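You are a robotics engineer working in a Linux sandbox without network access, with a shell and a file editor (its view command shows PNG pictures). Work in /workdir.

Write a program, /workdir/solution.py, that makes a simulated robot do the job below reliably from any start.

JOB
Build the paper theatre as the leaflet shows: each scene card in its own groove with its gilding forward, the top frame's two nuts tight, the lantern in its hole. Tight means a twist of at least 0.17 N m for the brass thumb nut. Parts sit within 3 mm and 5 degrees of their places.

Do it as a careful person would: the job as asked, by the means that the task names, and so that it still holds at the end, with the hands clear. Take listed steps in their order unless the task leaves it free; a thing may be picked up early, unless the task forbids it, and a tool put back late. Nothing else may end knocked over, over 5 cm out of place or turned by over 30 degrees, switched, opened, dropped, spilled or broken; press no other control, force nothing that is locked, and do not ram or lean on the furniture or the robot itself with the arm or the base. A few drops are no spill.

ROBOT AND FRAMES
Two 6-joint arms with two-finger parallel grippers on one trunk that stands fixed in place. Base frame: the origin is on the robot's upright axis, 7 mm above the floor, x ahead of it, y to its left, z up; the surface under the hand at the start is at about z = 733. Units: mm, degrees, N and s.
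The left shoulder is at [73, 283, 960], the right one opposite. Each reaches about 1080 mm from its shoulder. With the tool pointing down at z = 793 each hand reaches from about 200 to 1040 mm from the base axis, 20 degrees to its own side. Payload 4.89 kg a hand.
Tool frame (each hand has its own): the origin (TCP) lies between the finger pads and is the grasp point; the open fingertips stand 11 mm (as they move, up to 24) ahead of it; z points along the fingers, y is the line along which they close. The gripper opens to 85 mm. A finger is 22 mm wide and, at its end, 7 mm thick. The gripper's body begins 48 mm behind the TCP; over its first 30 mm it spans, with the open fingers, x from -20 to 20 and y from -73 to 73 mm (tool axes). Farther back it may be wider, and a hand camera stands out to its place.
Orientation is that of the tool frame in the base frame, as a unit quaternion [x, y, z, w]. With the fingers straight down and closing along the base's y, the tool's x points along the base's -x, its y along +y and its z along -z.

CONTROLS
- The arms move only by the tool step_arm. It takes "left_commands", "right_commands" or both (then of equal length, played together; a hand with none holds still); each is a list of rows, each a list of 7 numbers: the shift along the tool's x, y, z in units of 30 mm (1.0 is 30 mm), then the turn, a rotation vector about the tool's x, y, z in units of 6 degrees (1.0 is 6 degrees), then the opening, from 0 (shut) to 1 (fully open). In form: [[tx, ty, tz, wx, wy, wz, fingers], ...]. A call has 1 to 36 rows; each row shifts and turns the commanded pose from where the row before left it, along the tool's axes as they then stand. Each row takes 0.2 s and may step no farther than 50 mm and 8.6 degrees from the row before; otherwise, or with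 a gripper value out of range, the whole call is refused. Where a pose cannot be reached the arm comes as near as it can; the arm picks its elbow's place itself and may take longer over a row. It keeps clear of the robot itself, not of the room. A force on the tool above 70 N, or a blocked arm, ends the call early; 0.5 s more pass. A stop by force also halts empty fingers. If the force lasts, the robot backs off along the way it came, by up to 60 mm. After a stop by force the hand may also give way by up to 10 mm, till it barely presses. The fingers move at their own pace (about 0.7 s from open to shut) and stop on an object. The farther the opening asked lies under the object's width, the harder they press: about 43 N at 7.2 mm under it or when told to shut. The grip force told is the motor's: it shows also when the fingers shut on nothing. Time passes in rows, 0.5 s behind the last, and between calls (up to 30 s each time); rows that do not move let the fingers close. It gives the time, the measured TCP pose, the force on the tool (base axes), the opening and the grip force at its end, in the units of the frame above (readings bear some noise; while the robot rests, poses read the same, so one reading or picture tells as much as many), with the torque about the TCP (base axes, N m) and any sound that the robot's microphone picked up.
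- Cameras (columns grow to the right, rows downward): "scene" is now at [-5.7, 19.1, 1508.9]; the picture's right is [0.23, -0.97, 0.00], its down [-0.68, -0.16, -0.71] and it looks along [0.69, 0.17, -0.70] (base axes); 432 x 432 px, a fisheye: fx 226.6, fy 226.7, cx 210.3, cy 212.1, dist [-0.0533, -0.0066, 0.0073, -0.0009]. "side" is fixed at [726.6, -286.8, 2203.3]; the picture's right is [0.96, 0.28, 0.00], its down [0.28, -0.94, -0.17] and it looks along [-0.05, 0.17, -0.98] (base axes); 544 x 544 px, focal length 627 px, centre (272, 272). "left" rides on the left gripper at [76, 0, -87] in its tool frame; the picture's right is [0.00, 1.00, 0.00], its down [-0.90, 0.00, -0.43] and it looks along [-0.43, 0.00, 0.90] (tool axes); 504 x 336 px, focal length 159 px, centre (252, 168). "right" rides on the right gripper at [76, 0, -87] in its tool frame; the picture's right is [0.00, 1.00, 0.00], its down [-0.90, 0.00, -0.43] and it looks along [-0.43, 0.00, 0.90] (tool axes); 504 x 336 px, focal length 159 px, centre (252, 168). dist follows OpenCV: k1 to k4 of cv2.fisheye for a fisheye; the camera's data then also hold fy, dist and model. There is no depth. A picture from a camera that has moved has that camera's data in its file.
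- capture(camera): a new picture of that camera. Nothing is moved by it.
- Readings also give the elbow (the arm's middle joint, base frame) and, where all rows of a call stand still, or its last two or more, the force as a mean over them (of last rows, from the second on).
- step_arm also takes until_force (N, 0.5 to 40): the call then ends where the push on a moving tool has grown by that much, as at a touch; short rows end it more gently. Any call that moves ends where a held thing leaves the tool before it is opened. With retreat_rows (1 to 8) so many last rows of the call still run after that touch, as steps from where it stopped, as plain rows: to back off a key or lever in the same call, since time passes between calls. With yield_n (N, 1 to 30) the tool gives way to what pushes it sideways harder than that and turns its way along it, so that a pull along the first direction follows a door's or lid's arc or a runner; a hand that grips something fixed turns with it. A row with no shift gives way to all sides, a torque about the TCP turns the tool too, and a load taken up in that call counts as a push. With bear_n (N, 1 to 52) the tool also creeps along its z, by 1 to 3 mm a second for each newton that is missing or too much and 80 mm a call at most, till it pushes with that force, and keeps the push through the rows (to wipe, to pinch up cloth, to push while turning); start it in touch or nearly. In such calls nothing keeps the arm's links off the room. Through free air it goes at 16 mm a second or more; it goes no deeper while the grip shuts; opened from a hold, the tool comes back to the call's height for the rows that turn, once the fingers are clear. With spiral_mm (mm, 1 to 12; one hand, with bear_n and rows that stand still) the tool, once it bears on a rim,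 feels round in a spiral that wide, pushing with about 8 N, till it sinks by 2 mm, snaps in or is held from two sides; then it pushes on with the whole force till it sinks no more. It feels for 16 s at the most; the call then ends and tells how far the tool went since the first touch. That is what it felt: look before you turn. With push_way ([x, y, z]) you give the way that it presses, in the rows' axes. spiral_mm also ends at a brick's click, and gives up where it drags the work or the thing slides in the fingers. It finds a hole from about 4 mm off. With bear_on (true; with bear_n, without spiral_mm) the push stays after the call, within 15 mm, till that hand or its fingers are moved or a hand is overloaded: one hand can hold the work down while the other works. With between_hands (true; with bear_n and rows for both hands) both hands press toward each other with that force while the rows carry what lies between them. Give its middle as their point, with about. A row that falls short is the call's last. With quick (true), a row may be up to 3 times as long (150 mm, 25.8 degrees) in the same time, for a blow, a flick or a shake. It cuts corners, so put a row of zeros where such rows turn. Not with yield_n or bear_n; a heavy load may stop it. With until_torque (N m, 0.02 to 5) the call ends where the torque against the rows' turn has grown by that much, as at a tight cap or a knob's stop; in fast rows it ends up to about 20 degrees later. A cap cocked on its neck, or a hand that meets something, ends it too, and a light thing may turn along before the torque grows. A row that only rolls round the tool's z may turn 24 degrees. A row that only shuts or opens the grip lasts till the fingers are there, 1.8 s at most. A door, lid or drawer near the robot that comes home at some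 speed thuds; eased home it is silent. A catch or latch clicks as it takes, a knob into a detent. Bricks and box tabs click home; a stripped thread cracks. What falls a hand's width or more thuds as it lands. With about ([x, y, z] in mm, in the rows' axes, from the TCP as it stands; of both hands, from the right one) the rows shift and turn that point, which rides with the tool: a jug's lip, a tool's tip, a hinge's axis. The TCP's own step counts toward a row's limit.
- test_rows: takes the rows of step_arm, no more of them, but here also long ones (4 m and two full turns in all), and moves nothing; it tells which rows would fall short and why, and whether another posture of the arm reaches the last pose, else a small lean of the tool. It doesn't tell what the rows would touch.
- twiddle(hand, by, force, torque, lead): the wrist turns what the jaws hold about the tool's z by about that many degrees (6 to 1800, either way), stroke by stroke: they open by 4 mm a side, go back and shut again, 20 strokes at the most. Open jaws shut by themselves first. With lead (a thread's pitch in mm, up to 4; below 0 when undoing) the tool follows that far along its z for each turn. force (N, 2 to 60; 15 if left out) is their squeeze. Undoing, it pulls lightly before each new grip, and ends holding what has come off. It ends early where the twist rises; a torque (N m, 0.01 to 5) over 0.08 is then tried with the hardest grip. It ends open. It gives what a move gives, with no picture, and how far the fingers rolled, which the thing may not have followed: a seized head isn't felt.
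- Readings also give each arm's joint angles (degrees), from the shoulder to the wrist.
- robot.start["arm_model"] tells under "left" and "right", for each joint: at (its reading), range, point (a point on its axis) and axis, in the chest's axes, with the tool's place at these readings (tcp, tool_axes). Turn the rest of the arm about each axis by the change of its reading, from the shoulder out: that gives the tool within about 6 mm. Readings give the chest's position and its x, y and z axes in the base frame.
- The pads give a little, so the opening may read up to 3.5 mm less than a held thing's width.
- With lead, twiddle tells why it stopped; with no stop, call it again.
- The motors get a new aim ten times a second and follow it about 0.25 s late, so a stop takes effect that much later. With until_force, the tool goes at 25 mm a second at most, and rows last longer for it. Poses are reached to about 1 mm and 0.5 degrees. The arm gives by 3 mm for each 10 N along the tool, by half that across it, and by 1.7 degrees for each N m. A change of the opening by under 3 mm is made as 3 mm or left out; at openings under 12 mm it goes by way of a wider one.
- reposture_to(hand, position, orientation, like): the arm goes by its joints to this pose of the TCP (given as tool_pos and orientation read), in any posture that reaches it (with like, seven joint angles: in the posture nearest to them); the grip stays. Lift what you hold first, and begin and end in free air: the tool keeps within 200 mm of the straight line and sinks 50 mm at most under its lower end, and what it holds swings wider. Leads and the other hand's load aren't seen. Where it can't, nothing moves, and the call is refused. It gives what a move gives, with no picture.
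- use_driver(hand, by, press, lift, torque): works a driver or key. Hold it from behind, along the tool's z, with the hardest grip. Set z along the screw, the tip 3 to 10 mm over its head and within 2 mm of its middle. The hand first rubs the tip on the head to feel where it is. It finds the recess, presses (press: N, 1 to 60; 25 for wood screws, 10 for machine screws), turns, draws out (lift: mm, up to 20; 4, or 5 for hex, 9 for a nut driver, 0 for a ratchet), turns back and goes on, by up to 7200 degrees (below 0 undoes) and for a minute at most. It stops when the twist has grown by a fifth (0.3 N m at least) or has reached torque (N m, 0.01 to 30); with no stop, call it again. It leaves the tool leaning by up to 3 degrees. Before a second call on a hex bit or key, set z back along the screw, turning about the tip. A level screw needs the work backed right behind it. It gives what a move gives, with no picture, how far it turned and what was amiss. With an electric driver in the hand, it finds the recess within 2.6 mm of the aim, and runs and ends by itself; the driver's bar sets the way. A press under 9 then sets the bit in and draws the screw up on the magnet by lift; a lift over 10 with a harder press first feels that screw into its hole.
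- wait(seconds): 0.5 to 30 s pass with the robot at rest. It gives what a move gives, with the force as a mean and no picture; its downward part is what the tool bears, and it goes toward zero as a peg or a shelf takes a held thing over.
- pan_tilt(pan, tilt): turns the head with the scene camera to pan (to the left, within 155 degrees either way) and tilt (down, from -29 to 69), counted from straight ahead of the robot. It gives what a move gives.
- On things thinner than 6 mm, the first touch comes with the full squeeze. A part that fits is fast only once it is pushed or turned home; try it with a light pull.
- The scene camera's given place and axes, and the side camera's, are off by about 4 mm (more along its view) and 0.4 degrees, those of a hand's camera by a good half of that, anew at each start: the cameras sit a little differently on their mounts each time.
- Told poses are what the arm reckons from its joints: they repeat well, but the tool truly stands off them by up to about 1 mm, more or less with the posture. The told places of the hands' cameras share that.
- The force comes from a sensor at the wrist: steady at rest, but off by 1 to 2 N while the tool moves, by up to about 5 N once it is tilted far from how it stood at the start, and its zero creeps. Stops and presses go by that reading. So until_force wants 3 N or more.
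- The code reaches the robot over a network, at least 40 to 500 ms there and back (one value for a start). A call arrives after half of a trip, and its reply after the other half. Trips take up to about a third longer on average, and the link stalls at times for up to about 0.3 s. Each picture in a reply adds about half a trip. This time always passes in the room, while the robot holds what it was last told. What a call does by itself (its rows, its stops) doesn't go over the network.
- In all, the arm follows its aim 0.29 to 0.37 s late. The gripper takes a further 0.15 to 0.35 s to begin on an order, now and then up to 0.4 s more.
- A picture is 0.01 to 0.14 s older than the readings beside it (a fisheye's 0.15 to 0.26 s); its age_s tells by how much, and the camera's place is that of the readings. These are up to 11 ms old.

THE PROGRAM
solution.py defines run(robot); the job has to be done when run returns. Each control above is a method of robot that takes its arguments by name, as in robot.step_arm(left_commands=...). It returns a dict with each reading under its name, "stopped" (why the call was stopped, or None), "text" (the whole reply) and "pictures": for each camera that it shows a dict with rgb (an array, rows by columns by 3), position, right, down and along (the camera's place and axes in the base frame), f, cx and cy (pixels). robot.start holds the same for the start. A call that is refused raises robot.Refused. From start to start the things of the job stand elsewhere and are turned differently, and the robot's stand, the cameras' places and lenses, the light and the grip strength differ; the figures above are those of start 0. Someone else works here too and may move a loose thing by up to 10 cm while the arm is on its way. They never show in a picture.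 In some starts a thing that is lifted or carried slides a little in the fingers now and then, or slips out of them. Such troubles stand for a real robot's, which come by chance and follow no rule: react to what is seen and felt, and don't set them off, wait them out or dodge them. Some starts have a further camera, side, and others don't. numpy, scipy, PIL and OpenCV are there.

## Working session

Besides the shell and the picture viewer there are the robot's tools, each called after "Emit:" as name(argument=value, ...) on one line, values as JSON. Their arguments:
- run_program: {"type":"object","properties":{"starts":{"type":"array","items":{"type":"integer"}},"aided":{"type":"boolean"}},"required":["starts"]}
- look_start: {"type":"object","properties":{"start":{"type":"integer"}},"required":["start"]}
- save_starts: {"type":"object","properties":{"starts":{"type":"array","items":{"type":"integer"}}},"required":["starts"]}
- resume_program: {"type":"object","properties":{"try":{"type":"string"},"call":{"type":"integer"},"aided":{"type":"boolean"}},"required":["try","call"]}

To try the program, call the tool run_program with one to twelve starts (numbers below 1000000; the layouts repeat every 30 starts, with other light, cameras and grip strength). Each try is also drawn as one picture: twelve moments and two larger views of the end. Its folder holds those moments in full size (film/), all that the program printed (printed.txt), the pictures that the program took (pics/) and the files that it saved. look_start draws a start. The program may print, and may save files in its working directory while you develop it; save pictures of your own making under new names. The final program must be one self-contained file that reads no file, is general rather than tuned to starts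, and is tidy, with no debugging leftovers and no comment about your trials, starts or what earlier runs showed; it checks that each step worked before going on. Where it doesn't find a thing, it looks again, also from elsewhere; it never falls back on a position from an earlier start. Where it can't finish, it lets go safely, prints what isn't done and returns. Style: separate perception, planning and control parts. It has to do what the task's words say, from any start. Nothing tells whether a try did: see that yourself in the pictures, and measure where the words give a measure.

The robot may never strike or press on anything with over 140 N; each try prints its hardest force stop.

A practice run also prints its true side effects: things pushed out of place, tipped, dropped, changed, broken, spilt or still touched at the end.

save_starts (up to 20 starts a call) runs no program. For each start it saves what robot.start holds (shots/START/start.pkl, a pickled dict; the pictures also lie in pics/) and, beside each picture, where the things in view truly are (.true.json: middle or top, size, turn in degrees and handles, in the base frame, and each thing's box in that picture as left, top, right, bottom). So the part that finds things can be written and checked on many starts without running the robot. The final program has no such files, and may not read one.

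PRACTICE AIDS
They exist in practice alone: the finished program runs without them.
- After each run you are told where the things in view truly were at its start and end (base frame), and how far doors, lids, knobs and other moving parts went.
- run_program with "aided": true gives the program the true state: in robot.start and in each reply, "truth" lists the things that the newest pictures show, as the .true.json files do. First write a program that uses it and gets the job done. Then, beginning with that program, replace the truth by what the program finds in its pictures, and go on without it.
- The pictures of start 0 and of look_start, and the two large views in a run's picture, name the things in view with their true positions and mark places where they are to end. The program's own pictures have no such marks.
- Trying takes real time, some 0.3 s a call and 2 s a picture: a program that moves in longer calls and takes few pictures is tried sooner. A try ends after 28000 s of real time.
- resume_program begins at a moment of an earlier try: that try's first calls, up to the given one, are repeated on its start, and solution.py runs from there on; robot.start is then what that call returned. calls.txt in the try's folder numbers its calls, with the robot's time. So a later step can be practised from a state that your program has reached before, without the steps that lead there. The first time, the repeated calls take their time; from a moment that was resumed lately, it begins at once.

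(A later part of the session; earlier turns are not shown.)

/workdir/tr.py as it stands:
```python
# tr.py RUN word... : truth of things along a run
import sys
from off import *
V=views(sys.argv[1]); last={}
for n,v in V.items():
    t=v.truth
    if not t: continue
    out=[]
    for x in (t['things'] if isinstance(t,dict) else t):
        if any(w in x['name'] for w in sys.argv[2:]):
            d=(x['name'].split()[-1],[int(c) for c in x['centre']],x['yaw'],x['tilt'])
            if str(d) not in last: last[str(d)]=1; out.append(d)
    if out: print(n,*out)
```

```bash
cd /workdir && awk '/^STATE.*fit_wall., -1/{f=1} f' runs/033_start43/log.txt | cut -c1-250 | head -40; python3 tr.py 033_start43 wall | head -20
```

```text
STATE 47 ('fit_wall', -1)
PLAN wall [  -2.94 -235.15   82.17    0.11   -1.57   -0.14] right grasp [ -0.   -28.     4.63] pick 89.32 put -0.0 lean 0.0 3.25
#48 t=104.4 right step_arm n=5  p=[ 430.1 -520.4 1060.7] w=33.5 F=[-0.3  0.2  0.2] M=[-0.01 -0.05 -0.01] G=0.1  
#49 t=108.8 left step_arm n=18  p=[ 429.3  519.3 1064.9] w=24.4 F=[ 0.3 -0.7  0.2] M=[0.1  0.03 0.01] G=0.1  
#50 t=112.8 right step_arm n=16  p=[ 594.3 -320.3  894.4] w=33.5 F=[-0.1  0.1  0. ] M=[-0.02 -0.04  0.  ] G=0.1  
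   fit Wall views=[51] x=[-0.02  0.63  0.05  0.11  1.3  -0.14] sd=[0.13 0.34 0.5  0.27 0.31 0.18] sup=0.83 n=100
TAKE
AIM wall  [ 0.11  0.54 -2.21] 0 0 grooved wall
#52 t=114.3 right step_arm n=2  p=[ 594.2 -320.1  877.1] w=33.5 F=[-0.3  0.   0.1] M=[-0.01 -0.05  0.02] G=0.1  
#53 t=117.5 right step_arm n=12 {'until_force': 5} p=[ 594.6 -320.1  849. ] w=33.5 F=[-0.1 -0.2  0.3] M=[ 0.03 -0.02  0.02] G=0.1  
#54 t=119.7 right step_arm n=5  p=[ 594.6 -320.1  849. ] w=14.0 F=[-0.1 -0.3  0.5] M=[-0.03  0.    0.  ] G=20.7  
#55 t=123.9 right step_arm n=17  p=[ 594.4 -320.4  939.4] w=14.0 F=[-0.9  0.4 -2. ] M=[-0.09 -0.13 -0.02] G=21.0  
#56 t=125.3 right step_arm n=17  p=[ 594.5 -310.9 1002.2] w=0.0 F=[-0.5 -0.2 -0.5] M=[ 0.03 -0.1   0.  ] G=17.2 stopped in row 4 (right hand): the held thing left the tool heard: thud
SLIPPED ('the part slipped out of the right hand',) ['travel:1401', 'move:1313', '_play2:1925', 'play:1302']
#57 t=128.1 right step_arm n=5  p=[ 594.5 -310.5 1002.1] w=84.8 F=[-0.3 -0.1 -0.6] M=[ 0.01 -0.07  0.  ] G=0.1  
#58 t=131.7 right step_arm n=14  p=[ 577.1 -282.3  953.3] w=84.8 F=[-0.1  0.1 -0.1] M=[-0.01 -0.04  0.01] G=0.1  
#60 t=133.6 right step_arm n=4  p=[ 616.8 -237.5  921.6] w=84.8 F=[-0.7 -0.4 -0.1] M=[ 0.05 -0.12  0.  ] G=0.1  
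#62 t=135.9 right step_arm n=6  p=[ 671.5 -328.9  912.8] w=84.8 F=[-0.2  0.  -0.9] M=[-0.01 -0.04  0.01] G=0.1  
   spot Wall [59, 61, 63]
   fallen Wall [59, 61, 63]
#64 t=141.4 right step_arm n=5  p=[ 671.4 -328.7  912.8] w=84.8 F=[-0.4  0.1 -0.6] M=[-0.03 -0.07  0.01] G=0.1  
#65 t=143.8 right step_arm n=8  p=[ 518.2 -297.3  952.1] w=84.8 F=[ 0.  -0.4 -0.4] M=[ 0.05 -0.04  0.  ] G=0.0  
#67 t=145.7 right step_arm n=4  p=[ 557.9 -251.2  922.8] w=84.8 F=[-0.6 -0.6  0. ] M=[ 0.07 -0.09  0.  ] G=0.1  
#69 t=148.0 right step_arm n=6  p=[ 612.6 -342.3  912.6] w=84.8 F=[-0.4  0.2 -0.1] M=[-0.04 -0.07  0.  ] G=0.1  
   spot Wall [66, 68, 70]
   fallen Wall [66, 68, 70] [ 572.11 -289.48  801.52] tilt 31 304; [ 574.45 -289.6   802.94] tilt 34 220;
PLAN wall-FALLEN [ -50.46 -232.82   80.1     0.33  -30.99   -0.06] left grasp [ -0.   -28.    14.63] pick 89.29 put -0.0 lean 0.0 -1.19
#71 t=153.6 left step_arm n=5  p=[ 429.6  519.2 1064.8] w=34.3 F=[ 0.  -0.6  0.5] M=[0.08 0.   0.01] G=0.0  
#72 t=156.4 right step_arm n=10  p=[ 429.6 -520.  1062.7] w=84.8 F=[0.  0.2 0. ] M=[-0.03 -0.01  0.01] G=0.0  
#73 t=162.4 left step_arm n=26  p=[ 540.6 -317.3  900.5] w=34.3 F=[ 0.7 -2.2  0.6] M=[0.29 0.11 0.16] G=0.0  
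   fit Wall views=[74, 66, 68, 70] x=[ 0.28  0.04  0.44 -0.17  0.06  0.06] sd=[0.1  0.1  0.21 0.19 0.09 0.09] sup=0.66 n=418
   fit Wall views=[74] x=[ 1.04  0.28 -0.05 -0.02 -0.36  0.18] sd=[0.13 0.24 0.43 0.26 0.13 0.15] sup=0.92 n=127
TAKE
AIM wall fallen [ 0.27  0.66 -0.34] 31 31 grooved wall
#75 t=164.0 left step_arm n=2  p=[ 531.4 -317.2  871.7] w=34.3 F=[ 0.8 -2.5  0.4] M=[0.32 0.12 0.2 ] G=0.0  
#76 t=166.5 left step_arm n=8 {'until_force': 5} p=[ 540.7 -317.4  855.9] w=34.3 F=[ 0.7 -2.1  0.2] M=[0.26 0.08 0.16] G=0.0  
#77 t=173.1 left step_arm n=5  p=[ 540.4 -317.3  856. ] w=18.7 F=[-0.2 -0.9  1.1] M=[0.24 0.22 0.13] G=21.2  
#78 t=175.3 left step_arm n=5  p=[ 540.5 -317.2  855.1] w=34.1 F=[ 0.6 -1.7 -0.3] M=[0.22 0.04 0.13] G=0.1  
#79 t=176.9 left step_arm n=4  p=[ 531.7 -316.9  892.3] w=34.1 F=[ 0.6 -1.6 -0.7] M=[0.22 0.01 0.09] G=0.0  
MISSED wall
3 ('wall', [640, 177, 799], 179.0, 0) ('wall', [595, -292, 799], 179.0, 0)
32 ('wall', [616, -13, 950], -91.0, 0)
34 ('wall', [615, 12, 824], -90.0, 1)
47 ('wall', [616, 12, 804], -91.0, 0)
59 ('wall', [573, -290, 803], 179.0, 31)
83 ('wall', [573, -290, 803], 179.0, 32)
```

```bash
cd /workdir && awk '/^STATE.*fit_frame/{f=1} f' runs/033_start41/log.txt | cut -c1-220 | head -90
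```

```text
STATE 270 ('fit_frame',)
PLAN frame [  88.88 -265.89   -9.72    0.12   -0.12   -1.08] right grasp [57.5  -0.   17.07] pick 82.83 put 90.0 lean 0.0 2.96
#271 t=545.8 right step_arm n=8  p=[ 821.2 -186.2  926.4] w=0.0 F=[0.  0.4 0.5] M=[-0.07  0.01 -0.01] G=26.2  
   fit Group views=[272] x=[-0.1   0.24 -0.81 -0.01  0.   -0.09] sd=[0.15 0.09 0.27 0.04 0.05 0.09] sup=0.74 n=196
#273 t=548.2 right step_arm n=5  p=[ 821.2 -186.2  926.4] w=36.7 F=[-0.2  0.2  0.1] M=[-0.05 -0.01 -0.02] G=0.1  
#274 t=551.7 right step_arm n=14  p=[ 866.7 -459.   819.3] w=36.7 F=[0.3 0.  0.2] M=[-0.01  0.06 -0.01] G=0.0  
   fit Frame views=[275] x=[ 0.88 -0.28  0.   -0.08  0.15 -0.03] sd=[0.11 0.08 0.17 0.12 0.15 0.08] sup=0.82 n=153
TAKE
AIM frame  [-0.71  0.38 -0.56] 0 0 top frame
#276 t=552.9 right step_arm n=2  p=[ 867.1 -459.   789.8] w=36.7 F=[ 0.  -0.2  0.3] M=[ 0.    0.01 -0.02] G=0.1  
#277 t=554.4 right step_arm n=4  p=[ 866.  -459.9  790.8] w=36.7 F=[0.  0.1 0.2] M=[-0.02  0.   -0.01] G=0.1  
#278 t=556.4 right step_arm n=7 {'until_force': 5} p=[ 866.1 -459.8  774.4] w=36.7 F=[ 0.1 -0.1  0.5] M=[ 0.    0.03 -0.01] G=0.1  
#279 t=558.5 right step_arm n=5  p=[ 866.1 -459.7  774.4] w=16.0 F=[ 0.1 -0.4  0.4] M=[ 0.   -0.04  0.  ] G=31.8  
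#280 t=560.8 right step_arm n=8  p=[ 866.4 -460.   814.8] w=16.0 F=[-0.3 -0.4 -1.4] M=[ 0.04 -0.08 -0.02] G=31.8  
   fit Frame views=[281] x=[-0.45  0.    0.59 -0.63 -0.28  0.  ] sd=[0.09 0.   0.64 0.3  0.17 0.  ] sup=0.76 n=101
   fit Frame views=[281] x=[-0.4   0.31  0.48 -0.46 -0.31  0.03] sd=[0.1  0.13 0.44 0.22 0.12 0.08] sup=0.87 n=116
   fit Frame views=[281] x=[-0.45  0.    0.6  -0.63 -0.28  0.  ] sd=[0.09 0.   0.64 0.3  0.17 0.  ] sup=0.76 n=101
   fit Frame views=[281] x=[-0.4   0.31  0.48 -0.46 -0.31  0.03] sd=[0.1  0.13 0.44 0.22 0.12 0.08] sup=0.87 n=116
INHAND Frame 281 [-0.46 -0.31  0.03] TRUE frame off [-0.71  0.5  -0.3 ] tilt 0 est [-0.43  0.3   0.02]
#282 t=564.6 right step_arm n=15  p=[ 820.1 -187.1  939.2] w=16.0 F=[ 0.1 -0.7 -0.9] M=[ 0.08 -0.02  0.  ] G=32.1  
   fit Frame views=[283] x=[-0.55  0.    3.65  0.79 -0.27  0.  ] sd=[0.1  0.   0.7  0.32 0.19 0.  ] sup=0.75 n=101
   fit Frame views=[283] x=[-0.35  0.08  3.98  0.67 -0.39  0.16] sd=[0.12 0.14 0.48 0.23 0.14 0.1 ] sup=0.77 n=104
   fit Frame views=[283] x=[-0.55  0.    3.65  0.79 -0.27  0.  ] sd=[0.1  0.   0.7  0.32 0.19 0.  ] sup=0.75 n=101
   fit Frame views=[283] x=[-0.35  0.08  3.98  0.67 -0.39  0.16] sd=[0.12 0.14 0.48 0.23 0.14 0.1 ] sup=0.77 n=104
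INHAND Frame 283 [ 0.67 -0.39  0.16] TRUE frame off [-0.23  0.08  3.89] tilt 2 est [-0.51  0.08  4.65]
   fit Group views=[283] x=[-0.09  0.59  0.66  0.   -0.    0.03] sd=[1.01 1.2  1.34 0.05 0.05 0.47] sup=0.45 n=9
#284 t=566.4 right step_arm n=5  p=[ 821.3 -186.2  919. ] w=16.0 F=[ 0.2  0.  -0.5] M=[-0.01 -0.01  0.01] G=31.4  
   fit Frame views=[285] x=[-0.55  0.    3.73  0.76 -0.25  0.  ] sd=[0.1  0.   0.71 0.32 0.19 0.  ] sup=0.76 n=102
   fit Frame views=[285] x=[-0.35  0.07  3.98  0.66 -0.38  0.17] sd=[0.12 0.14 0.49 0.24 0.14 0.09] sup=0.81 n=110
   fit Frame views=[285] x=[-0.55  0.    3.73  0.76 -0.25  0.  ] sd=[0.1  0.   0.71 0.32 0.19 0.  ] sup=0.76 n=102
   fit Frame views=[285] x=[-0.35  0.08  3.96  0.68 -0.38  0.17] sd=[0.12 0.14 0.49 0.24 0.14 0.09] sup=0.81 n=110
INHAND Frame 285 [ 0.66 -0.38  0.17] TRUE frame off [-0.55 -0.09  3.57] tilt 1 est [-0.52  0.07  4.65]
   fit Group views=[285] x=[-0.32  0.22  0.09 -0.    0.   -0.01] sd=[1.11 1.26 1.25 0.05 0.05 0.47] sup=0.90 n=9
LINEUP [ 821.64 -186.19  884.29]
#286 t=568.1 right step_arm n=4  p=[ 821.5 -186.1  914.4] w=16.0 F=[ 0.1 -0.2 -0.3] M=[ 0.03 -0.04  0.  ] G=31.9  
#287 t=569.6 right step_arm n=4  p=[ 821.6 -186.   914.2] w=16.0 F=[ 0.4 -0.4 -0.5] M=[0.03 0.03 0.  ] G=31.8  
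#288 t=571.0 right step_arm n=4  p=[ 821.7 -186.2  914.4] w=16.0 F=[ 0.2 -0.3 -0.3] M=[ 0.02 -0.01 -0.02] G=32.0  
#289 t=572.5 right step_arm n=4  p=[ 821.9 -186.1  914.9] w=16.0 F=[ 0.4 -0.4 -0.5] M=[0.03 0.01 0.  ] G=32.1  
#290 t=574.0 right step_arm n=4  p=[ 822.  -186.1  914. ] w=16.0 F=[ 0.2 -0.3 -1.2] M=[ 0.02  0.   -0.02] G=31.8  
#291 t=575.4 right step_arm n=4  p=[ 821.1 -186.1  914.1] w=16.0 F=[ 0.1 -0.3 -0.8] M=[ 0.03 -0.02 -0.01] G=31.6  
#292 t=579.1 right step_arm n=15 {'until_force': 4} p=[ 821.6 -186.6  899.5] w=16.0 F=[ 0.1 -0.3 -0.1] M=[ 0.02 -0.02 -0.01] G=31.8  
#293 t=580.2 right step_arm n=2 {'until_force': 6} p=[ 821.2 -186.9  893.2] w=16.0 F=[ 0.6 -0.7  0.8] M=[ 0.14  0.04 -0.04] G=32.0  
#294 t=582.8 right step_arm n=18 {'until_force': 4} p=[ 821.2 -186.8  886.5] w=16.0 F=[ 0.9 -0.5  1.4] M=[0.19 0.05 0.05] G=32.0 stopped in row 10 (right hand): TOUCH 
#295 t=584.4 right step_arm n=5 {'bear_n': 5} p=[ 821.3 -186.8  886.4] w=16.0 F=[ 0.5 -0.8  4.6] M=[ 0.21  0.15 -0.01] G=31.9  
#296 t=586.9 right step_arm n=5  p=[ 821.2 -186.8  886.5] w=27.2 F=[ 0.4 -0.2  0.8] M=[0.01 0.07 0.  ] G=0.1  
#297 t=588.6 right step_arm n=5  p=[ 820.8 -186.6  914.4] w=27.2 F=[-0.2 -0.3 -0.5] M=[ 0.03 -0.02 -0.03] G=0.0  
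#298 t=592.1 right step_arm n=14  p=[ 793.7 -183.9  926.7] w=27.2 F=[ 0.3 -0.2  0. ] M=[ 0.04  0.05 -0.01] G=0.0  
   fit Group views=[299] x=[-0.5   0.53 -0.01 -0.   -0.    0.07] sd=[0.14 0.22 0.67 0.05 0.05 0.09] sup=0.78 n=90
   fit Frame views=[299] x=[-1.2  -0.04  0.68  0.26 -0.23  0.39] sd=[0.14 0.34 0.64 0.41 0.27 0.09] sup=0.57 n=89
   fit Frame views=[299] x=[-0.11  0.08  1.46  0.35  0.43  0.37] sd=[0.08 0.42 0.22 0.32 0.25 0.07] sup=0.56 n=89
   fit Frame views=[299] x=[ 0.15 -0.5  -3.02 -0.03  0.46  0.45] sd=[0.08 0.41 0.23 0.32 0.25 0.07] sup=0.54 n=86
SEATED frame [-1.2  -0.04  0.68  0.26 -0.23  0.39]
STATE 299 ('fit_nut', -1)
PLAN nut [167.02 301.83  -3.28   0.01  -0.02  -0.14] left grasp [-8.3   0.   16.56] pick -6.25 put -30.0 lean 20.0 0.62
#300 t=606.0 left step_arm n=5  p=[ 429.7  518.2 1071.9] w=42.5 F=[0.1 1.4 0.6] M=[-0.21  0.02  0.01] G=0.0  
#301 t=609.9 right step_arm n=16  p=[ 430.6 -519.6 1067.5] w=27.2 F=[ 0.8 -0.1  0.4] M=[ 0.    0.14 -0.02] G=0.0  
#302 t=615.4 left step_arm n=24  p=[938.2 106.3 825.4] w=42.5 F=[-0.2  1.1  1.8] M=[-0.17  0.09 -0.07] G=0.0  
   fit Nut views=[303] x=[ 0.5  -0.16  0.42 -0.   -0.01 -0.  ] sd=[0.63 0.28 0.66 0.1  0.1  0.1 ] sup=0.63 n=31
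GONE nut 303
#304 t=617.5 left step_arm n=5  p=[938.3 106.4 825.5] w=85.1 F=[-0.2  1.3  1.6] M=[-0.2   0.08 -0.07] G=0.0  
#305 t=620.2 left step_arm n=10  p=[883.6 122.9 956.6] w=85.1 F=[ 0.5  1.  -1. ] M=[-0.14  0.08 -0.01] G=0.1  
#307 t=621.8 left step_arm n=4  p=[912.9 164.3 926.9] w=85.1 F=[-0.2  0.8  0.7] M=[-0.12 -0.03  0.  ] G=0.1  
#309 t=623.4 left step_arm n=4  p=[890.7  89.4 916.6] w=85.1 F=[0.8 1.9 0.1] M=[-0.28  0.11  0.  ] G=0.0  
   spot Nut [306, 308, 310] [946.59 104.67] 89; [816.61 224.52] 81;
   fallen Nut [306, 308, 310] [816.66 224.22 756.31] tilt 0 73; [816.66 224.28 756.2 ] tilt 0 71; [816.71 223.94 757.02] tilt 0 69;
PLAN nut [167.63 301.83  -3.22  -0.    -0.02  -0.  ] left grasp [-8.3   0.   16.56] pick -6.11 put -30.0 lean 20.0 0.62
#311 t=638.4 left step_arm n=5  p=[890.7  89.5 916.8] w=42.5 F=[0.5 1.5 0.1] M=[-0.22  0.08  0.  ] G=0.1  
#312 t=641.2 left step_arm n=10  p=[939.  105.4 825.6] w=42.5 F=[-0.7  0.5  0.9] M=[-0.1  -0.01 -0.04] G=0.1  
   fit Nut views=[313] x=[-0.19  0.37  0.34  0.   -0.01 -0.  ] sd=[0.63 0.27 0.66 0.1  0.1  0.1 ] sup=0.51 n=25
GONE nut 313
#314 t=643.6 left step_arm n=5  p=[939.  105.3 825.8] w=85.1 F=[-0.7  0.9  0.7] M=[-0.14 -0.03 -0.06] G=0.0  
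#315 t=646.3 left step_arm n=10  p=[884.1 122.2 956.5] w=85.1 F=[0.2 0.5 0.8] M=[-0.07  0.03  0.  ] G=0.1  
#317 t=647.9 left step_arm n=4  p=[914.  164.8 927.2] w=85.1 F=[-0.4  0.5  0.5] M=[-0.08 -0.04  0.  ] G=0.1  
#319 t=649.5 left step_arm n=4  p=[889.6  89.3 916.4] w=85.1 F=[0.7 0.8 0. ] M=[-0.11  0.1   0.  ] G=0.1  
   spot Nut [316, 318, 320] [946.12 104.8 ] 95; [816.62 224.5 ] 93;
   fallen Nut [316, 318, 320] [816.64 224.32 755.81] tilt 0 91; [816.64 224.26 755.93] tilt 0 89; [816.66 224.24 755.96] tilt 0 89;
PLAN nut [167.15 301.9   -2.88  -0.    -0.01  -0.  ] left grasp [-8.3   0.   16.56] pick -6.11 put -30.0 lean 20.0 0.62
#321 t=664.8 left step_arm n=5  p=[889.6  89.4 916.5] w=42.8 F=[0.4 0.6 0.1] M=[-0.11  0.07 -0.01] G=0.0  
#322 t=667.5 left step_arm n=10  p=[938.6 106.  825.5] w=42.5 F=[-0.2  0.9  0.7] M=[-0.16  0.06 -0.06] G=0.1  
   fit Nut views=[323] x=[ 0.35 -0.04  0.35  0.   -0.01 -0.  ] sd=[0.63 0.27 0.65 0.1  0.1  0.1 ] sup=0.57 n=28
GONE nut 323
#324 t=669.9 left step_arm n=5  p=[938.7 106.1 825.8] w=85.1 F=[-0.5  1.   0.9] M=[-0.17  0.01 -0.06] G=0.0  
#325 t=672.6 left step_arm n=10  p=[883.6 122.3 957.3] w=85.1 F=[0.4 1.  0. ] M=[-0.15  0.08 -0.01] G=0.1  
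#327 t=674.2 left step_arm n=4  p=[912.8 164.8 925.9] w=85.1 F=[-0.1  1.6  0.3] M=[-0.25 -0.02 -0.01] G=0.0  
#329 t=675.9 left step_arm n=4  p=[890.4  89.5 916.9] w=85.1 F=[-0.4  0.6  0.5] M=[-0.1  -0.04 -0.01] G=0.0  
   spot Nut [326, 328, 330] [816.57 224.65] 99; [946.46 104.78] 93;
   fallen Nut [326, 328, 330] [816.57 224.45 755.56] tilt 0 101; [816.59 224.17 756.25] tilt 0 101; [816.57 224.47 755.57] tilt 0 97;
PLAN nut [167.49 301.92  -2.96  -0.    -0.02  -0.  ] left grasp [-8.3   0.   16.56] pick -6.11 put -30.0 lean 20.0 0.62
#331 t=691.2 left step_arm n=5  p=[890.4  89.5 916.9] w=42.5 F=[-0.3  0.7  0.8] M=[-0.11 -0.03  0.  ] G=0.0  
#332 t=693.9 left step_arm n=10  p=[938.1 106.  825.2] w=42.5 F=[-0.6  0.3  1.3] M=[-0.06  0.02 -0.04] G=0.0  
```

```bash
cd /workdir && python3 tr.py 033_start41 frame | tail -8; awk '/^STATE.*fit_frame/{f=1} f' runs/033_start41/log.txt | cut -c1-220 | sed -n '91,130p'; cat off.py
```

```text
3 ('frame', [810, -453, 754], -97.0, 0)
281 ('frame', [809, -452, 794], -97.0, 0)
283 ('frame', [763, -181, 914], -96.0, 2)
285 ('frame', [764, -180, 895], -96.0, 1)
299 ('frame', [763, -180, 864], -96.0, 3)
   fit Nut views=[333] x=[-0.42 -0.01  0.35 -0.   -0.01 -0.  ] sd=[0.63 0.26 0.65 0.1  0.1  0.1 ] sup=0.67 n=33
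TAKE
AIM nut  [-0.96 -0.18  0.23] 0 0 brass thumb nut
#334 t=695.0 left step_arm n=2  p=[937.9 105.1 799. ] w=42.5 F=[0.2 0.2 1. ] M=[-0.05  0.11 -0.04] G=0.1  
#335 t=696.5 left step_arm n=4  p=[937.9 106.1 798.6] w=42.5 F=[-0.4  0.   0.8] M=[-0.03  0.02 -0.03] G=0.1  
#336 t=698.8 left step_arm n=8 {'until_force': 5} p=[937.1 106.1 780.7] w=42.5 F=[ 0.  -0.4  1.1] M=[0.01 0.08 0.  ] G=0.0  
#337 t=701.2 left step_arm n=5  p=[937.1 106.1 780.7] w=24.5 F=[-0.1 -0.1  1.1] M=[0.01 0.06 0.01] G=31.1  
#338 t=703.5 left step_arm n=8  p=[937.2 106.2 820.9] w=24.5 F=[-0.3  0.3 -0.8] M=[-0.08 -0.03 -0.06] G=31.5  
   fit Nut views=[339] x=[ 0.    0.   -0.45  0.   -0.   -0.  ] sd=[0.29 0.   0.53 0.   0.   0.  ] sup=0.87 n=34
   fit Nut views=[339] x=[ 0.01  0.07 -0.51  0.   -0.05 -0.  ] sd=[0.29 0.2  0.46 0.3  0.29 0.3 ] sup=0.85 n=33
   fit Nut views=[339] x=[ 0.    0.   -0.47  0.   -0.   -0.  ] sd=[0.29 0.   0.53 0.   0.   0.  ] sup=0.87 n=34
   fit Nut views=[339] x=[ 0.01  0.06 -0.53  0.01 -0.06 -0.  ] sd=[0.29 0.2  0.46 0.3  0.29 0.3 ] sup=0.85 n=33
INHAND Nut 339 [ 0.   -0.05 -0.  ] TRUE nut off [-0.62  0.91  0.65] tilt 0 est [ 0.01  0.07 -0.51]
#340 t=707.5 left step_arm n=16  p=[ 747.4 -236.5  927. ] w=24.5 F=[0.9 0.  0.7] M=[ 0.01  0.2  -0.05] G=31.7  
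   fit Nut views=[341] x=[-0.    0.   -0.47  0.   -0.   -0.  ] sd=[0.29 0.   0.55 0.   0.   0.  ] sup=0.77 n=30
   fit Nut views=[341] x=[-0.01  0.02 -0.36  0.   -0.03 -0.  ] sd=[0.29 0.21 0.48 0.3  0.29 0.3 ] sup=0.77 n=30
   fit Nut views=[341] x=[-0.    0.   -0.45  0.   -0.   -0.  ] sd=[0.29 0.   0.55 0.   0.   0.  ] sup=0.77 n=30
   fit Nut views=[341] x=[-0.01  0.02 -0.37  0.   -0.04 -0.  ] sd=[0.29 0.21 0.48 0.3  0.29 0.3 ] sup=0.77 n=30
INHAND Nut 341 [ 0.   -0.03 -0.  ] TRUE nut off [-0.77  0.66  0.9 ] tilt 0 est [-0.02  0.02 -0.36]
   fit Group views=[341] x=[ 0.31  0.12  1.65  0.    0.01 -0.21] sd=[0.17 0.25 0.37 0.05 0.05 0.14] sup=0.38 n=67
TROUBLE ('the theatre is not where it stood',) ['insert:1627', '_lu2:1910', 'line_up:1614', 'update_plinth:946']
SETDOWN
#342 t=711.9 left step_arm n=18  p=[937.5 106.1 828.1] w=24.5 F=[-1.   0.1  0.3] M=[-0.04 -0.06 -0.02] G=32.5  
   fit Nut views=[343] x=[-0.    0.   -0.49  0.   -0.   -0.  ] sd=[0.29 0.   0.55 0.   0.   0.  ] sup=0.72 n=28
   fit Nut views=[343] x=[-0.01  0.11 -0.47  0.03 -0.02 -0.01] sd=[0.29 0.2  0.47 0.3  0.29 0.3 ] sup=0.74 n=29
   fit Nut views=[343] x=[-0.01  0.   -0.45  0.   -0.   -0.  ] sd=[0.29 0.   0.54 0.   0.   0.  ] sup=0.79 n=31
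   fit Nut views=[343] x=[-0.02  0.11 -0.45  0.03 -0.02 -0.01] sd=[0.29 0.2  0.48 0.3  0.29 0.3 ] sup=0.72 n=28
INHAND Nut 343 [ 0.03 -0.02 -0.01] TRUE nut off [-0.29  0.67  0.74] tilt 1 est [-0.01  0.11 -0.47]
#344 t=713.7 left step_arm n=5  p=[936.7 105.3 805.3] w=24.5 F=[0.  0.  0.8] M=[-0.02  0.09 -0.03] G=31.7  
#345 t=715.2 left step_arm n=4  p=[937.7 106.4 805.1] w=24.5 F=[ 0.4  0.3 -0.1] M=[-0.1   0.11 -0.04] G=31.9  
#346 t=716.7 left step_arm n=4  p=[936.8 105.3 805.2] w=24.5 F=[ 0.9 -0.5 -0.4] M=[ 0.03  0.16 -0.01] G=32.2  
#347 t=718.1 left step_arm n=4  p=[936.9 105.4 804.9] w=24.5 F=[0.3 0.5 0.7] M=[-0.1   0.12 -0.06] G=31.5  
#348 t=719.6 left step_arm n=4  p=[937.9 105.5 806. ] w=24.5 F=[0.6 0.7 0.3] M=[-0.13  0.14 -0.07] G=31.6  
#349 t=721.1 left step_arm n=4  p=[936.8 106.3 805.5] w=24.5 F=[-0.4  0.5 -0.2] M=[-0.11  0.   -0.05] G=32.2  
#350 t=727.5 left step_arm n=29 {'until_force': 4} p=[937.4 106.7 780.8] w=24.5 F=[ 0.4 -0.4  1.6] M=[ 0.02  0.11 -0.01] G=32.3 stopped in row 29 (left hand): TOUCH 
#351 t=729.2 left step_arm n=5 {'bear_n': 5} p=[937.3 106.7 780.7] w=24.5 F=[-0.2  0.   4.8] M=[ 0.01  0.11 -0.02] G=31.4  
#352 t=731.7 left step_arm n=5  p=[937.3 106.7 780.8] w=34.4 F=[ 0.4 -0.3  1.5] M=[ 0.    0.16 -0.02] G=0.1  
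#353 t=733.3 left step_arm n=5  p=[937.6 106.5 809.2] w=34.4 F=[-0.6 -0.1  0.4] M=[-0.02 -0.03 -0.05] G=0.0  
#354 t=738.8 left step_arm n=24  p=[ 428.1  516.3 1066.7] w=34.4 F=[0.7 1.1 0.3] M=[-0.16  0.1  -0.01] G=0.1  
cpu 76.11
# offline helpers: exec the sources
import glob,pickle,json,os
exec(''.join(open(f).read() for f in sorted(glob.glob('/workdir/src/*.py'))))
np.set_printoptions(precision=2,suppress=True,linewidth=200)
def from_pic(p,pos,w):
    axes=np.array([p[n] for n in("right","down","along")]).T
    R=Rotation.from_matrix(axes@CAMERA_MOUNT[:3,:3].T).as_matrix()
    return View(p['rgb'].astype('f4'),p['f'],np.array([p['cx'],p['cy']])-.5,pose_of(R,pos),CAMERA_MOUNT,w,np.zeros(3))
def start_view(s,h):
    d=pickle.load(open(f'/workdir/shots/{s}/start.pkl','rb')); return from_pic(d['pictures'][h],d[h+'_tool_pos'],85.2)
def things(s):
    th={}
    for c in('scene','side','right','left'):
        for t in json.load(open(f'/workdir/shots/{s%30}/pics/000_{c}.true.json'))['things']: th[(t['name'],tuple(t['centre']))]=t
    return list(th.values())
def true_plinth(s):
    t=[t for t in things(s) if t['name']=='theatre plinth'][0]; return shift(*t['centre'][:2],t['foot_top_z'][0]+PLINTH_HEIGHT)@turn(z=t['yaw']+90)
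def rundir(r): return sorted(glob.glob(f'/workdir/runs/{r}*' if '_' not in str(r) else f'/workdir/runs/{r}'))[0]
def states(r): return {k:pickle.loads(b) for k,b in pickle.load(open(rundir(r)+'/states.pkl','rb')).items()}
def scene_at(r,n):
    S=states(r); st=S[max([k for k in S if k<=n],default=min(S))]; sc=Scene(st[1],[Thing(*t) for t in st[3]],[Thing(*t) for t in st[4]],[Thing(*t) for t in st[5]] if isinstance(st[5],list) else []); return sc
def views(r):
    rec,ov=pickle.load(open(rundir(r)+'/views.pkl','rb')); V={}
    for q in rec:
        v=View(cv2.imdecode(q['jpg'],1).astype('f4'),q['focal'],q['centre'],q['tool'],q['mount'],q['opening'],None); v.n=q['n']; v.side=q['side']; v.ov=ov.get(v.n,{}); v.truth=q['truth']; v.grey=q.get('grey'); V[v.n]=v
    S=states(r)
    if S:
        g=S[min(S)][2]
        for v in V.values(): v.grey=g[v.side=='left'] if isinstance(g,list) else g
    return V
def show(v,k=2,crop=None,ov=True,gamma=.75,flip=False):
    im=cv2.resize((255*(np.clip(v.image[...,::-1],0,255)/255)**gamma).astype('u1'),None,fx=k,fy=k,interpolation=cv2.INTER_CUBIC)
    if ov:
        for px,m in getattr(v,'ov',{}).values():
            for u,e in zip(px,m): cv2.circle(im,tuple(int(x) for x in np.round(((u+.5)*k-.5)*8)),8,(0,255,0) if abs(e)<.6 else (0,0,255),-1,cv2.LINE_AA,3)
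    if crop: im=im[int(crop[1]*k):int(crop[3]*k),int(crop[0]*k):int(crop[2]*k)].copy()
    if flip: im=im[::-1,::-1].copy()
    cv2.putText(im,str(getattr(v,'n','')),(3,14),0,.5,(0,255,255),1)
    return im
def overlay(v,shape,pose,blockers=(),name='o'):
    pts,nn,found,_=match_edges(v,shape,pose,1.5,blockers); px=v.pixels(apply(inv(v.camera)@pose,pts))
    if not hasattr(v,'ov'): v.ov={}
    v.ov[name]=(px,(px*nn).sum(1)-found)
def sheet(ims,cols,out='/workdir/tmp/a.png'):
    H=max(i.shape[0] for i in ims);W=max(i.shape[1] for i in ims); rows=(len(ims)+cols-1)//cols
    S=np.zeros((rows*H,cols*W,3),np.uint8)
    for k,i in enumerate(ims): S[k//cols*H:k//cols*H+i.shape[0],k%cols*W:k%cols*W+i.shape[1]]=i
    cv2.imwrite(out,S)

def crop_at(v,p,half=30,k=6,ov=False):
    u=v.pixels(apply(inv(v.camera),p)); x,y=int(np.clip(u[0]-half,0,504-2*half)),int(np.clip(u[1]-half,0,336-2*half))
    return show(v,k,(x,y,x+2*half,y+2*half),ov=ov)
def startno(d): return int(d.split('start')[-1])
def surveyed(d):
    """views with calibrated mounts and rolls, and the plinth"""
    V=views(os.path.basename(d)); s=startno(d); P=true_plinth(s); out={}
    for h in('right','left'):
        vs=[v for v in V.values() if v.side==h]; m=calibrate_mount(vs[1:4])
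        for v in vs: v.mount=m
        P=spot(vs[1:2],Plinth,shift(z=735))[0].pose
        r,P=calibrate_roll(vs[1:],P)
        for v in vs: v.tool=v.tool@turn(z=r)
        out[h]=(vs,level(P))
    return out
def tr(v,w): return [t for t in ((v.truth['things'] if isinstance(v.truth,dict) else v.truth) or []) if w in t['name']]
```

```bash
cd /workdir && awk '/^STATE.*fit_frame/{f=1} f' runs/033_start33/log.txt | cut -c1-200 | grep -v "fit Frame.*0\.   .* 0\.  \] sd" | head -100; python3 tr.py 033_start33 frame
```

```text
STATE 265 ('fit_frame',)
PLAN frame [  97.36 -240.29   -7.31    0.12   -0.26    5.93] right grasp [57.5   0.   17.07] pick -85.19 put 90.0 lean 0.0 2.92
#266 t=624.1 right step_arm n=6  p=[616.3 -35.5 908.9] w=0.0 F=[0.2 0.3 0. ] M=[-0.05  0.06  0.  ] G=33.0  
   fit Group views=[267] x=[ 0.37 -0.29 -0.03  0.01  0.01 -0.04] sd=[0.14 0.09 0.26 0.05 0.05 0.08] sup=0.86 n=225
#268 t=627.0 right step_arm n=5  p=[616.4 -35.6 908.8] w=36.9 F=[ 0.2 -0.4  0. ] M=[0.03 0.06 0.  ] G=0.0  
#269 t=633.6 right step_arm n=28  p=[ 807.9 -273.8  804.2] w=36.9 F=[-0.8  1.1  0.3] M=[-0.19 -0.1   0.  ] G=0.0  
   fit Frame views=[270] x=[ 0.4  -1.8  -0.59 -0.12 -0.   -0.07] sd=[0.11 0.08 0.26 0.15 0.17 0.08] sup=0.97 n=167
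TAKE
AIM frame  [ 0.2  -0.43  0.38] 0 0 top frame
#271 t=635.3 right step_arm n=2  p=[ 808.3 -275.5  774.7] w=36.9 F=[ 0.7 -0.3  1.4] M=[0.04 0.11 0.01] G=0.0  
#272 t=637.6 right step_arm n=7 {'until_force': 5} p=[ 808.6 -275.6  759.1] w=36.9 F=[ 0.  -0.1  0.8] M=[0.   0.03 0.02] G=0.0  
#273 t=640.1 right step_arm n=5  p=[ 808.6 -275.6  759.1] w=16.0 F=[-0.2  0.6  1.5] M=[-0.17  0.07 -0.05] G=41.0  
#274 t=642.6 right step_arm n=8  p=[ 808.7 -275.8  799.2] w=16.0 F=[-0.5  0.8 -1.5] M=[-0.11 -0.12  0.  ] G=41.2  
   fit Frame views=[275] x=[-0.12 -0.    0.64  0.53 -0.12 -0.  ] sd=[0.09 0.   0.72 0.34 0.2  0.  ] sup=0.80 n=105
   fit Frame views=[275] x=[-0.01 -0.3   0.73  0.46 -0.18 -0.08] sd=[0.11 0.13 0.48 0.24 0.14 0.09] sup=0.89 n=117
   fit Frame views=[275] x=[-0.12 -0.    0.64  0.53 -0.12 -0.  ] sd=[0.09 0.   0.72 0.34 0.2  0.  ] sup=0.80 n=105
   fit Frame views=[275] x=[-0.02 -0.3   0.72  0.45 -0.18 -0.08] sd=[0.11 0.13 0.48 0.24 0.14 0.09] sup=0.89 n=117
INHAND Frame 275 [ 0.46 -0.18 -0.08] TRUE frame off [ 0.56 -0.5   0.08] tilt 0 est [-0.1  -0.29  0.27]
#276 t=649.8 right step_arm n=29  p=[617.4 -35.2 921.7] w=16.0 F=[-0.4  0.5 -1.6] M=[-0.08  0.    0.  ] G=40.5  
   fit Frame views=[277] x=[-0.14 -0.02  3.34 -1.67 -0.18  0.01] sd=[0.12 0.13 0.5  0.24 0.15 0.09] sup=0.93 n=122
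   fit Frame views=[277] x=[-0.14 -0.01  3.34 -1.67 -0.18  0.01] sd=[0.12 0.13 0.5  0.24 0.15 0.09] sup=0.93 n=122
INHAND Frame 277 [-1.67 -0.18  0.01] TRUE frame off [ 0.17 -0.38  4.42] tilt 3 est [-0.13 -0.01  5.02]
   fit Group views=[277] x=[-0.33 -0.04  0.11 -0.   -0.    0.01] sd=[0.23 0.39 0.64 0.05 0.05 0.17] sup=0.89 n=56
#278 t=652.1 right step_arm n=5  p=[615.2 -36.2 902.2] w=16.0 F=[-0.3  0.3 -0.3] M=[-0.05  0.04  0.01] G=40.3  
   fit Frame views=[279] x=[-0.22 -0.08  3.32 -1.71 -0.14  0.07] sd=[0.12 0.13 0.51 0.25 0.15 0.09] sup=0.94 n=123
   fit Frame views=[279] x=[-0.22 -0.08  3.32 -1.71 -0.14  0.07] sd=[0.12 0.13 0.52 0.25 0.15 0.09] sup=0.94 n=123
INHAND Frame 279 [-1.71 -0.14  0.07] TRUE frame off [-0.19 -0.59  5.08] tilt 0 est [-0.15 -0.06  5.03]
   fit Group views=[279] x=[-0.04  0.04 -0.22 -0.   -0.    0.01] sd=[0.21 0.34 0.53 0.05 0.05 0.16] sup=0.97 n=57
LINEUP [615.65 -36.19 867.16]
#280 t=654.3 right step_arm n=4  p=[616.  -36.1 897.4] w=16.0 F=[ 0.1  1.1 -0.2] M=[-0.17  0.1   0.01] G=41.1  
#281 t=656.1 right step_arm n=4  p=[615.9 -36.2 896.7] w=16.0 F=[-0.1  0.6 -0.7] M=[-0.09  0.06  0.02] G=41.2  
#282 t=657.8 right step_arm n=4  p=[615.7 -36.1 897.5] w=16.0 F=[-0.1  0.  -0.6] M=[-0.02  0.05  0.  ] G=41.0  
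#283 t=659.6 right step_arm n=4  p=[615.7 -36.1 897.3] w=16.0 F=[-0.2 -0.1 -0.5] M=[0.   0.05 0.  ] G=41.1  
#284 t=661.3 right step_arm n=4  p=[615.3 -36.1 897.1] w=16.0 F=[ 0.3  1.2 -0.1] M=[-0.18  0.11  0.  ] G=41.1  
#285 t=663.0 right step_arm n=4  p=[615.6 -36.2 897.5] w=16.0 F=[-0.5  0.3 -0.4] M=[-0.05  0.01  0.  ] G=40.7  
#286 t=667.1 right step_arm n=16 {'until_force': 4} p=[615.7 -36.9 881.3] w=16.0 F=[-1.   0.6 -0.3] M=[-0.05  0.07 -0.04] G=41.1  
#287 t=668.5 right step_arm n=2 {'until_force': 6} p=[615.8 -36.9 876.2] w=16.0 F=[-1.1  0.2 -0.2] M=[-0.06 -0.05 -0.02] G=41.0  
#288 t=670.7 right step_arm n=18 {'until_force': 4} p=[615.8 -36.8 871.8] w=16.0 F=[-0.1  0.6  0.2] M=[-0.08  0.05 -0.01] G=41.2 stopped in row 7 (right hand): TOUCH 
#289 t=672.6 right step_arm n=5 {'bear_n': 5} p=[615.6 -36.8 870.7] w=16.0 F=[-0.8  0.6  2.4] M=[-0.22 -0.15  0.01] G=40.5  
#290 t=674.6 right step_arm n=5  p=[616.6 -36.5 924.7] w=16.0 F=[ 0.  -0.1 -1.9] M=[ 0.01  0.06 -0.01] G=41.3  
   fit Frame views=[291] x=[ 0.12 -0.    2.64  0.51  1.64 -0.  ] sd=[0.1  0.   0.72 0.34 0.2  0.  ] sup=0.88 n=115
   fit Frame views=[291] x=[ 0.1  -0.13  2.78  0.52  1.68  0.03] sd=[0.12 0.13 0.49 0.24 0.14 0.09] sup=0.90 n=119
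   fit Frame views=[291] x=[ 0.12 -0.    2.64  0.51  1.64 -0.  ] sd=[0.1  0.   0.72 0.34 0.2  0.  ] sup=0.88 n=115
   fit Frame views=[291] x=[ 0.1  -0.13  2.78  0.52  1.68  0.03] sd=[0.12 0.13 0.49 0.24 0.14 0.09] sup=0.89 n=118
INHAND Frame 291 [0.52 1.68 0.03] TRUE frame off [-0.35 -0.13  2.87] tilt 3 est [ 0.11 -0.12  2.26]
   fit Group views=[291] x=[ 0.64 -0.48  0.71 -0.   -0.    0.09] sd=[0.22 0.38 0.67 0.05 0.05 0.17] sup=0.94 n=62
#292 t=677.0 right step_arm n=5  p=[617.1 -37.  902.5] w=16.0 F=[-0.3 -0.5 -0.3] M=[ 0.06  0.05 -0.01] G=40.1  
   fit Frame views=[293] x=[ 0.09 -0.    2.36  0.38  1.65 -0.  ] sd=[0.1  0.   0.72 0.34 0.2  0.  ] sup=0.87 n=115
   fit Frame views=[293] x=[ 0.07 -0.14  2.48  0.38  1.7   0.03] sd=[0.11 0.13 0.48 0.23 0.14 0.08] sup=0.89 n=117
   fit Frame views=[293] x=[ 0.09 -0.    2.35  0.38  1.65 -0.  ] sd=[0.1  0.   0.72 0.34 0.2  0.  ] sup=0.88 n=116
   fit Frame views=[293] x=[ 0.07 -0.14  2.48  0.38  1.7   0.03] sd=[0.11 0.13 0.48 0.23 0.14 0.08] sup=0.89 n=117
INHAND Frame 293 [0.38 1.7  0.03] TRUE frame off [-0.33 -0.72  2.  ] tilt 0 est [ 0.08 -0.13  2.1 ]
   fit Group views=[293] x=[-0.42  0.02 -0.43 -0.   -0.    0.02] sd=[0.21 0.39 0.52 0.05 0.05 0.17] sup=0.98 n=57
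LINEUP [616.71 -37.26 866.61]
#294 t=679.2 right step_arm n=4  p=[616.2 -37.1 895.9] w=16.0 F=[-0.5  0.8 -0.4] M=[-0.14  0.    0.02] G=41.2  
#295 t=680.9 right step_arm n=4  p=[617.  -37.  897.1] w=16.0 F=[-0.1  0.1 -0.9] M=[-0.04  0.07 -0.01] G=40.9  
#296 t=682.6 right step_arm n=4  p=[617.  -38.  896.4] w=16.0 F=[ 0.5 -0.3 -0.5] M=[0.04 0.14 0.  ] G=40.5  
#297 t=684.4 right step_arm n=4  p=[616.8 -37.1 897. ] w=16.0 F=[-0.2  0.3 -0.6] M=[-0.05  0.05  0.  ] G=40.6  
#298 t=686.1 right step_arm n=4  p=[615.8 -37.2 896.6] w=16.0 F=[-0.2  0.3  0. ] M=[-0.06  0.04 -0.01] G=40.9  
#299 t=687.9 right step_arm n=4  p=[616.9 -37.  895.9] w=16.0 F=[-0.3  0.5 -0.5] M=[-0.09  0.02  0.  ] G=41.0  
#300 t=691.9 right step_arm n=15 {'until_force': 4} p=[616.7 -37.2 882.6] w=16.0 F=[-0.6  0.8  2.6] M=[-0.28 -0.12  0.02] G=41.2  
#301 t=693.2 right step_arm n=2 {'until_force': 6} p=[616.7 -36.8 877. ] w=16.3 F=[-1.6 -1.   6.6] M=[-0.15 -0.24  0.05] G=40.4  
#302 t=696.2 right step_arm n=18 {'until_force': 4} p=[616.4 -36.  867.5] w=16.3 F=[ 0.1 -1.   2.1] M=[ 0.03 -0.02 -0.03] G=40.9 stopped in row 11 (right hand): TOUCH 
#303 t=698.2 right step_arm n=5 {'bear_n': 5} p=[616.5 -35.9 867.7] w=16.3 F=[-0.8 -1.2  2.9] M=[ 0.27 -0.04 -0.01] G=41.3  
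#304 t=700.5 right step_arm n=5  p=[616.6 -36.  865.7] w=27.4 F=[-0.5 -0.1  1.2] M=[-0.02 -0.05  0.01] G=0.0  
#305 t=702.4 right step_arm n=5  p=[617.4 -36.6 896.2] w=27.4 F=[-0.3 -0.2 -0.2] M=[ 0.02 -0.01 -0.02] G=0.1  
#306 t=706.1 right step_arm n=14  p=[703.8 -37.9 909.1] w=27.4 F=[-0.4  0.2  0.2] M=[-0.05 -0.04  0.  ] G=0.2  
   fit Group views=[307] x=[-0.03  0.41 -1.46 -0.   -0.01 -0.13] sd=[0.17 0.23 0.74 0.05 0.05 0.1 ] sup=0.62 n=74
   fit Frame views=[307] x=[ 1.38 -0.05  1.13 -0.01 -0.04 -0.13] sd=[0.24 0.81 1.32 0.49 0.5  0.11] sup=0.35 n=46
   fit Frame views=[307] x=[ 0.15 -0.42  2.08 -0.03 -0.72 -0.1 ] sd=[0.1  0.42 0.35 0.37 0.37 0.08] sup=0.62 n=99
   fit Frame views=[307] x=[-0.19 -0.28 -0.46 -0.   -0.17 -0.09] sd=[0.08 0.4  0.27 0.31 0.43 0.07] sup=0.60 n=99
SEATED frame [ 0.15 -0.42  8.08 -0.03 -0.72 -0.1 ]
#308 t=708.5 right step_arm n=4  p=[674.1 -37.2 938.8] w=27.4 F=[ 0.6  0.7 -0.5] M=[-0.11  0.12 -0.01] G=0.0  
   fit Group views=[309] x=[-0.05 -0.46  0.35  0.    0.   -0.07] sd=[0.17 0.26 0.85 0.05 0.05 0.14] sup=0.70 n=70
   fit Frame views=[309] x=[-2.12  1.05  3.9   0.2   0.07 -0.12] sd=[0.2  0.48 0.6  0.43 0.4  0.25] sup=0.49 n=49
   fit Frame views=[309] x=[-1.17 -0.86  3.55 -0.08 -0.54  0.1 ] sd=[0.17 0.43 0.38 0.4  0.46 0.22] sup=0.56 n=59
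   fit Frame views=[309] x=[-0.89 -0.96 -0.81 -0.07 -0.67  0.09] sd=[0.16 0.4  0.33 0.41 0.45 0.21] sup=0.58 n=61
SEATED frame [-0.89 -0.96 11.19 -0.07 -0.67  0.09]
#310 t=710.8 right step_arm n=4  p=[643.6 -37.2 908.9] w=27.4 F=[-0.4  0.5  0.8] M=[-0.08 -0.02  0.  ] G=0.1  
   fit Group views=[311] x=[-0.4   0.07  0.47  0.    0.01 -0.07] sd=[0.18 0.24 0.68 0.05 0.05 0.14] sup=0.65 n=68
   fit Frame views=[311] x=[0. 0. 0. 0. 0. 0.] sd=[1.  1.  1.5 0.5 0.5 0.7] sup=0.00 n=0
   fit Frame views=[311] x=[-0.01  0.89  1.39  0.27 -0.15  0.42] sd=[1.   0.78 1.14 0.46 0.49 0.66] sup=0.12 n=7
   fit Frame views=[311] x=[-1.03 -0.62  0.47 -0.13 -0.38  0.01] sd=[0.21 0.5  0.43 0.43 0.47 0.3 ] sup=0.68 n=40
SEATED frame [-1.03 -0.62 12.47 -0.13 -0.38  0.01]
#312 t=713.4 right step_arm n=5  p=[643.7 -37.2 908.9] w=27.4 F=[-0.6  0.7  0.5] M=[-0.11 -0.05  0.01] G=0.0  
#313 t=717.1 right step_arm n=14  p=[617.  -35.2 912.3] w=27.4 F=[ 0.7 -0.6 -0.3] M=[ 0.09  0.13 -0.02] G=0.0  
TAKE
AIM frame  [  78.2  -173.43  -53.62] 0 0 grooved wall
#314 t=718.4 right step_arm n=2  p=[616.4 -36.4 882.5] w=27.4 F=[0.1 0.3 0.8] M=[-0.07  0.03  0.  ] G=0.1  
#315 t=720.5 right step_arm n=6 {'until_force': 5} p=[616.7 -36.5 868. ] w=27.4 F=[0.1 0.4 0.9] M=[-0.09  0.03 -0.01] G=0.0  
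#316 t=722.9 right step_arm n=5  p=[616.7 -36.5 867.6] w=16.0 F=[-0.5 -0.2  1.3] M=[-0.04  0.02 -0.04] G=40.5  
#317 t=725.4 right step_arm n=8  p=[616.4 -36.6 907.9] w=16.0 F=[-0.1 -0.3 -0.9] M=[0.03 0.06 0.  ] G=40.4  
#318 t=727.6 right step_arm n=6  p=[616.4 -36.4 920.9] w=16.0 F=[-0.3  0.9 -0.2] M=[-0.14  0.    0.  ] G=40.5  
   fit Frame views=[319] x=[ 0.07 -0.11 -8.82 -2.68  1.76  0.06] sd=[0.12 0.12 0.42 0.2  0.12 0.08] sup=0.83 n=109
   fit Frame views=[319] x=[ 0.08 -0.1  -8.76 -2.65  1.76  0.05] sd=[0.12 0.12 0.43 0.2  0.12 0.08] sup=0.82 n=108
INHAND Frame 319 [-2.68  1.76  0.06] TRUE frame off [ 0.31 -0.08 -6.51] tilt 4 est [ 0.15 -0.07 -6.11]
   fit Group views=[319] x=[ 0.62  0.63  0.15 -0.   -0.    0.17] sd=[0.22 0.38 0.6  0.05 0.05 0.17] sup=0.89 n=57
#320 t=730.0 right step_arm n=5  p=[616.2 -37.4 889.6] w=16.0 F=[ 0.5  0.2 -0.5] M=[-0.03  0.15  0.02] G=40.9  
   fit Frame views=[321] x=[ 0.08 -0.   -8.61 -2.48  1.84 -0.  ] sd=[0.1  0.   0.63 0.28 0.18 0.  ] sup=0.88 n=115
   fit Frame views=[321] x=[ 0.03 -0.11 -8.77 -2.59  1.85  0.06] sd=[0.12 0.12 0.43 0.2  0.12 0.08] sup=0.89 n=117
3 ('frame', [751, -280, 737], -85.0, 0)
275 ('frame', [751, -280, 777], -85.0, 0)
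277 ('frame', [675, -37, 895], 88.0, 3)
279 ('frame', [674, -37, 877], 89.0, 0)
291 ('frame', [675, -37, 902], 89.0, 3)
293 ('frame', [675, -37, 878], 89.0, 0)
307 ('frame', [674, -36, 852], 89.0, 4)
319 ('frame', [674, -37, 906], 89.0, 4)
321 ('frame', [674, -38, 877], 89.0, 0)
333 ('frame', [674, -37, 904], 89.0, 4)
335 ('frame', [674, -38, 877], 88.0, 1)
349 ('frame', [674, -36, 852], 89.0, 0)
364 ('frame', [671, -37, 888], 89.0, 20)
366 ('frame', [672, -36, 867], 89.0, 18)
380 ('frame', [675, -36, 852], 89.0, 1)
395 ('frame', [675, -37, 909], 88.0, 1)
397 ('frame', [675, -36, 878], 89.0, 0)
415 ('frame', [675, -36, 852], 89.0, 3)
427 ('frame', [751, -281, 795], -85.0, 3)
```

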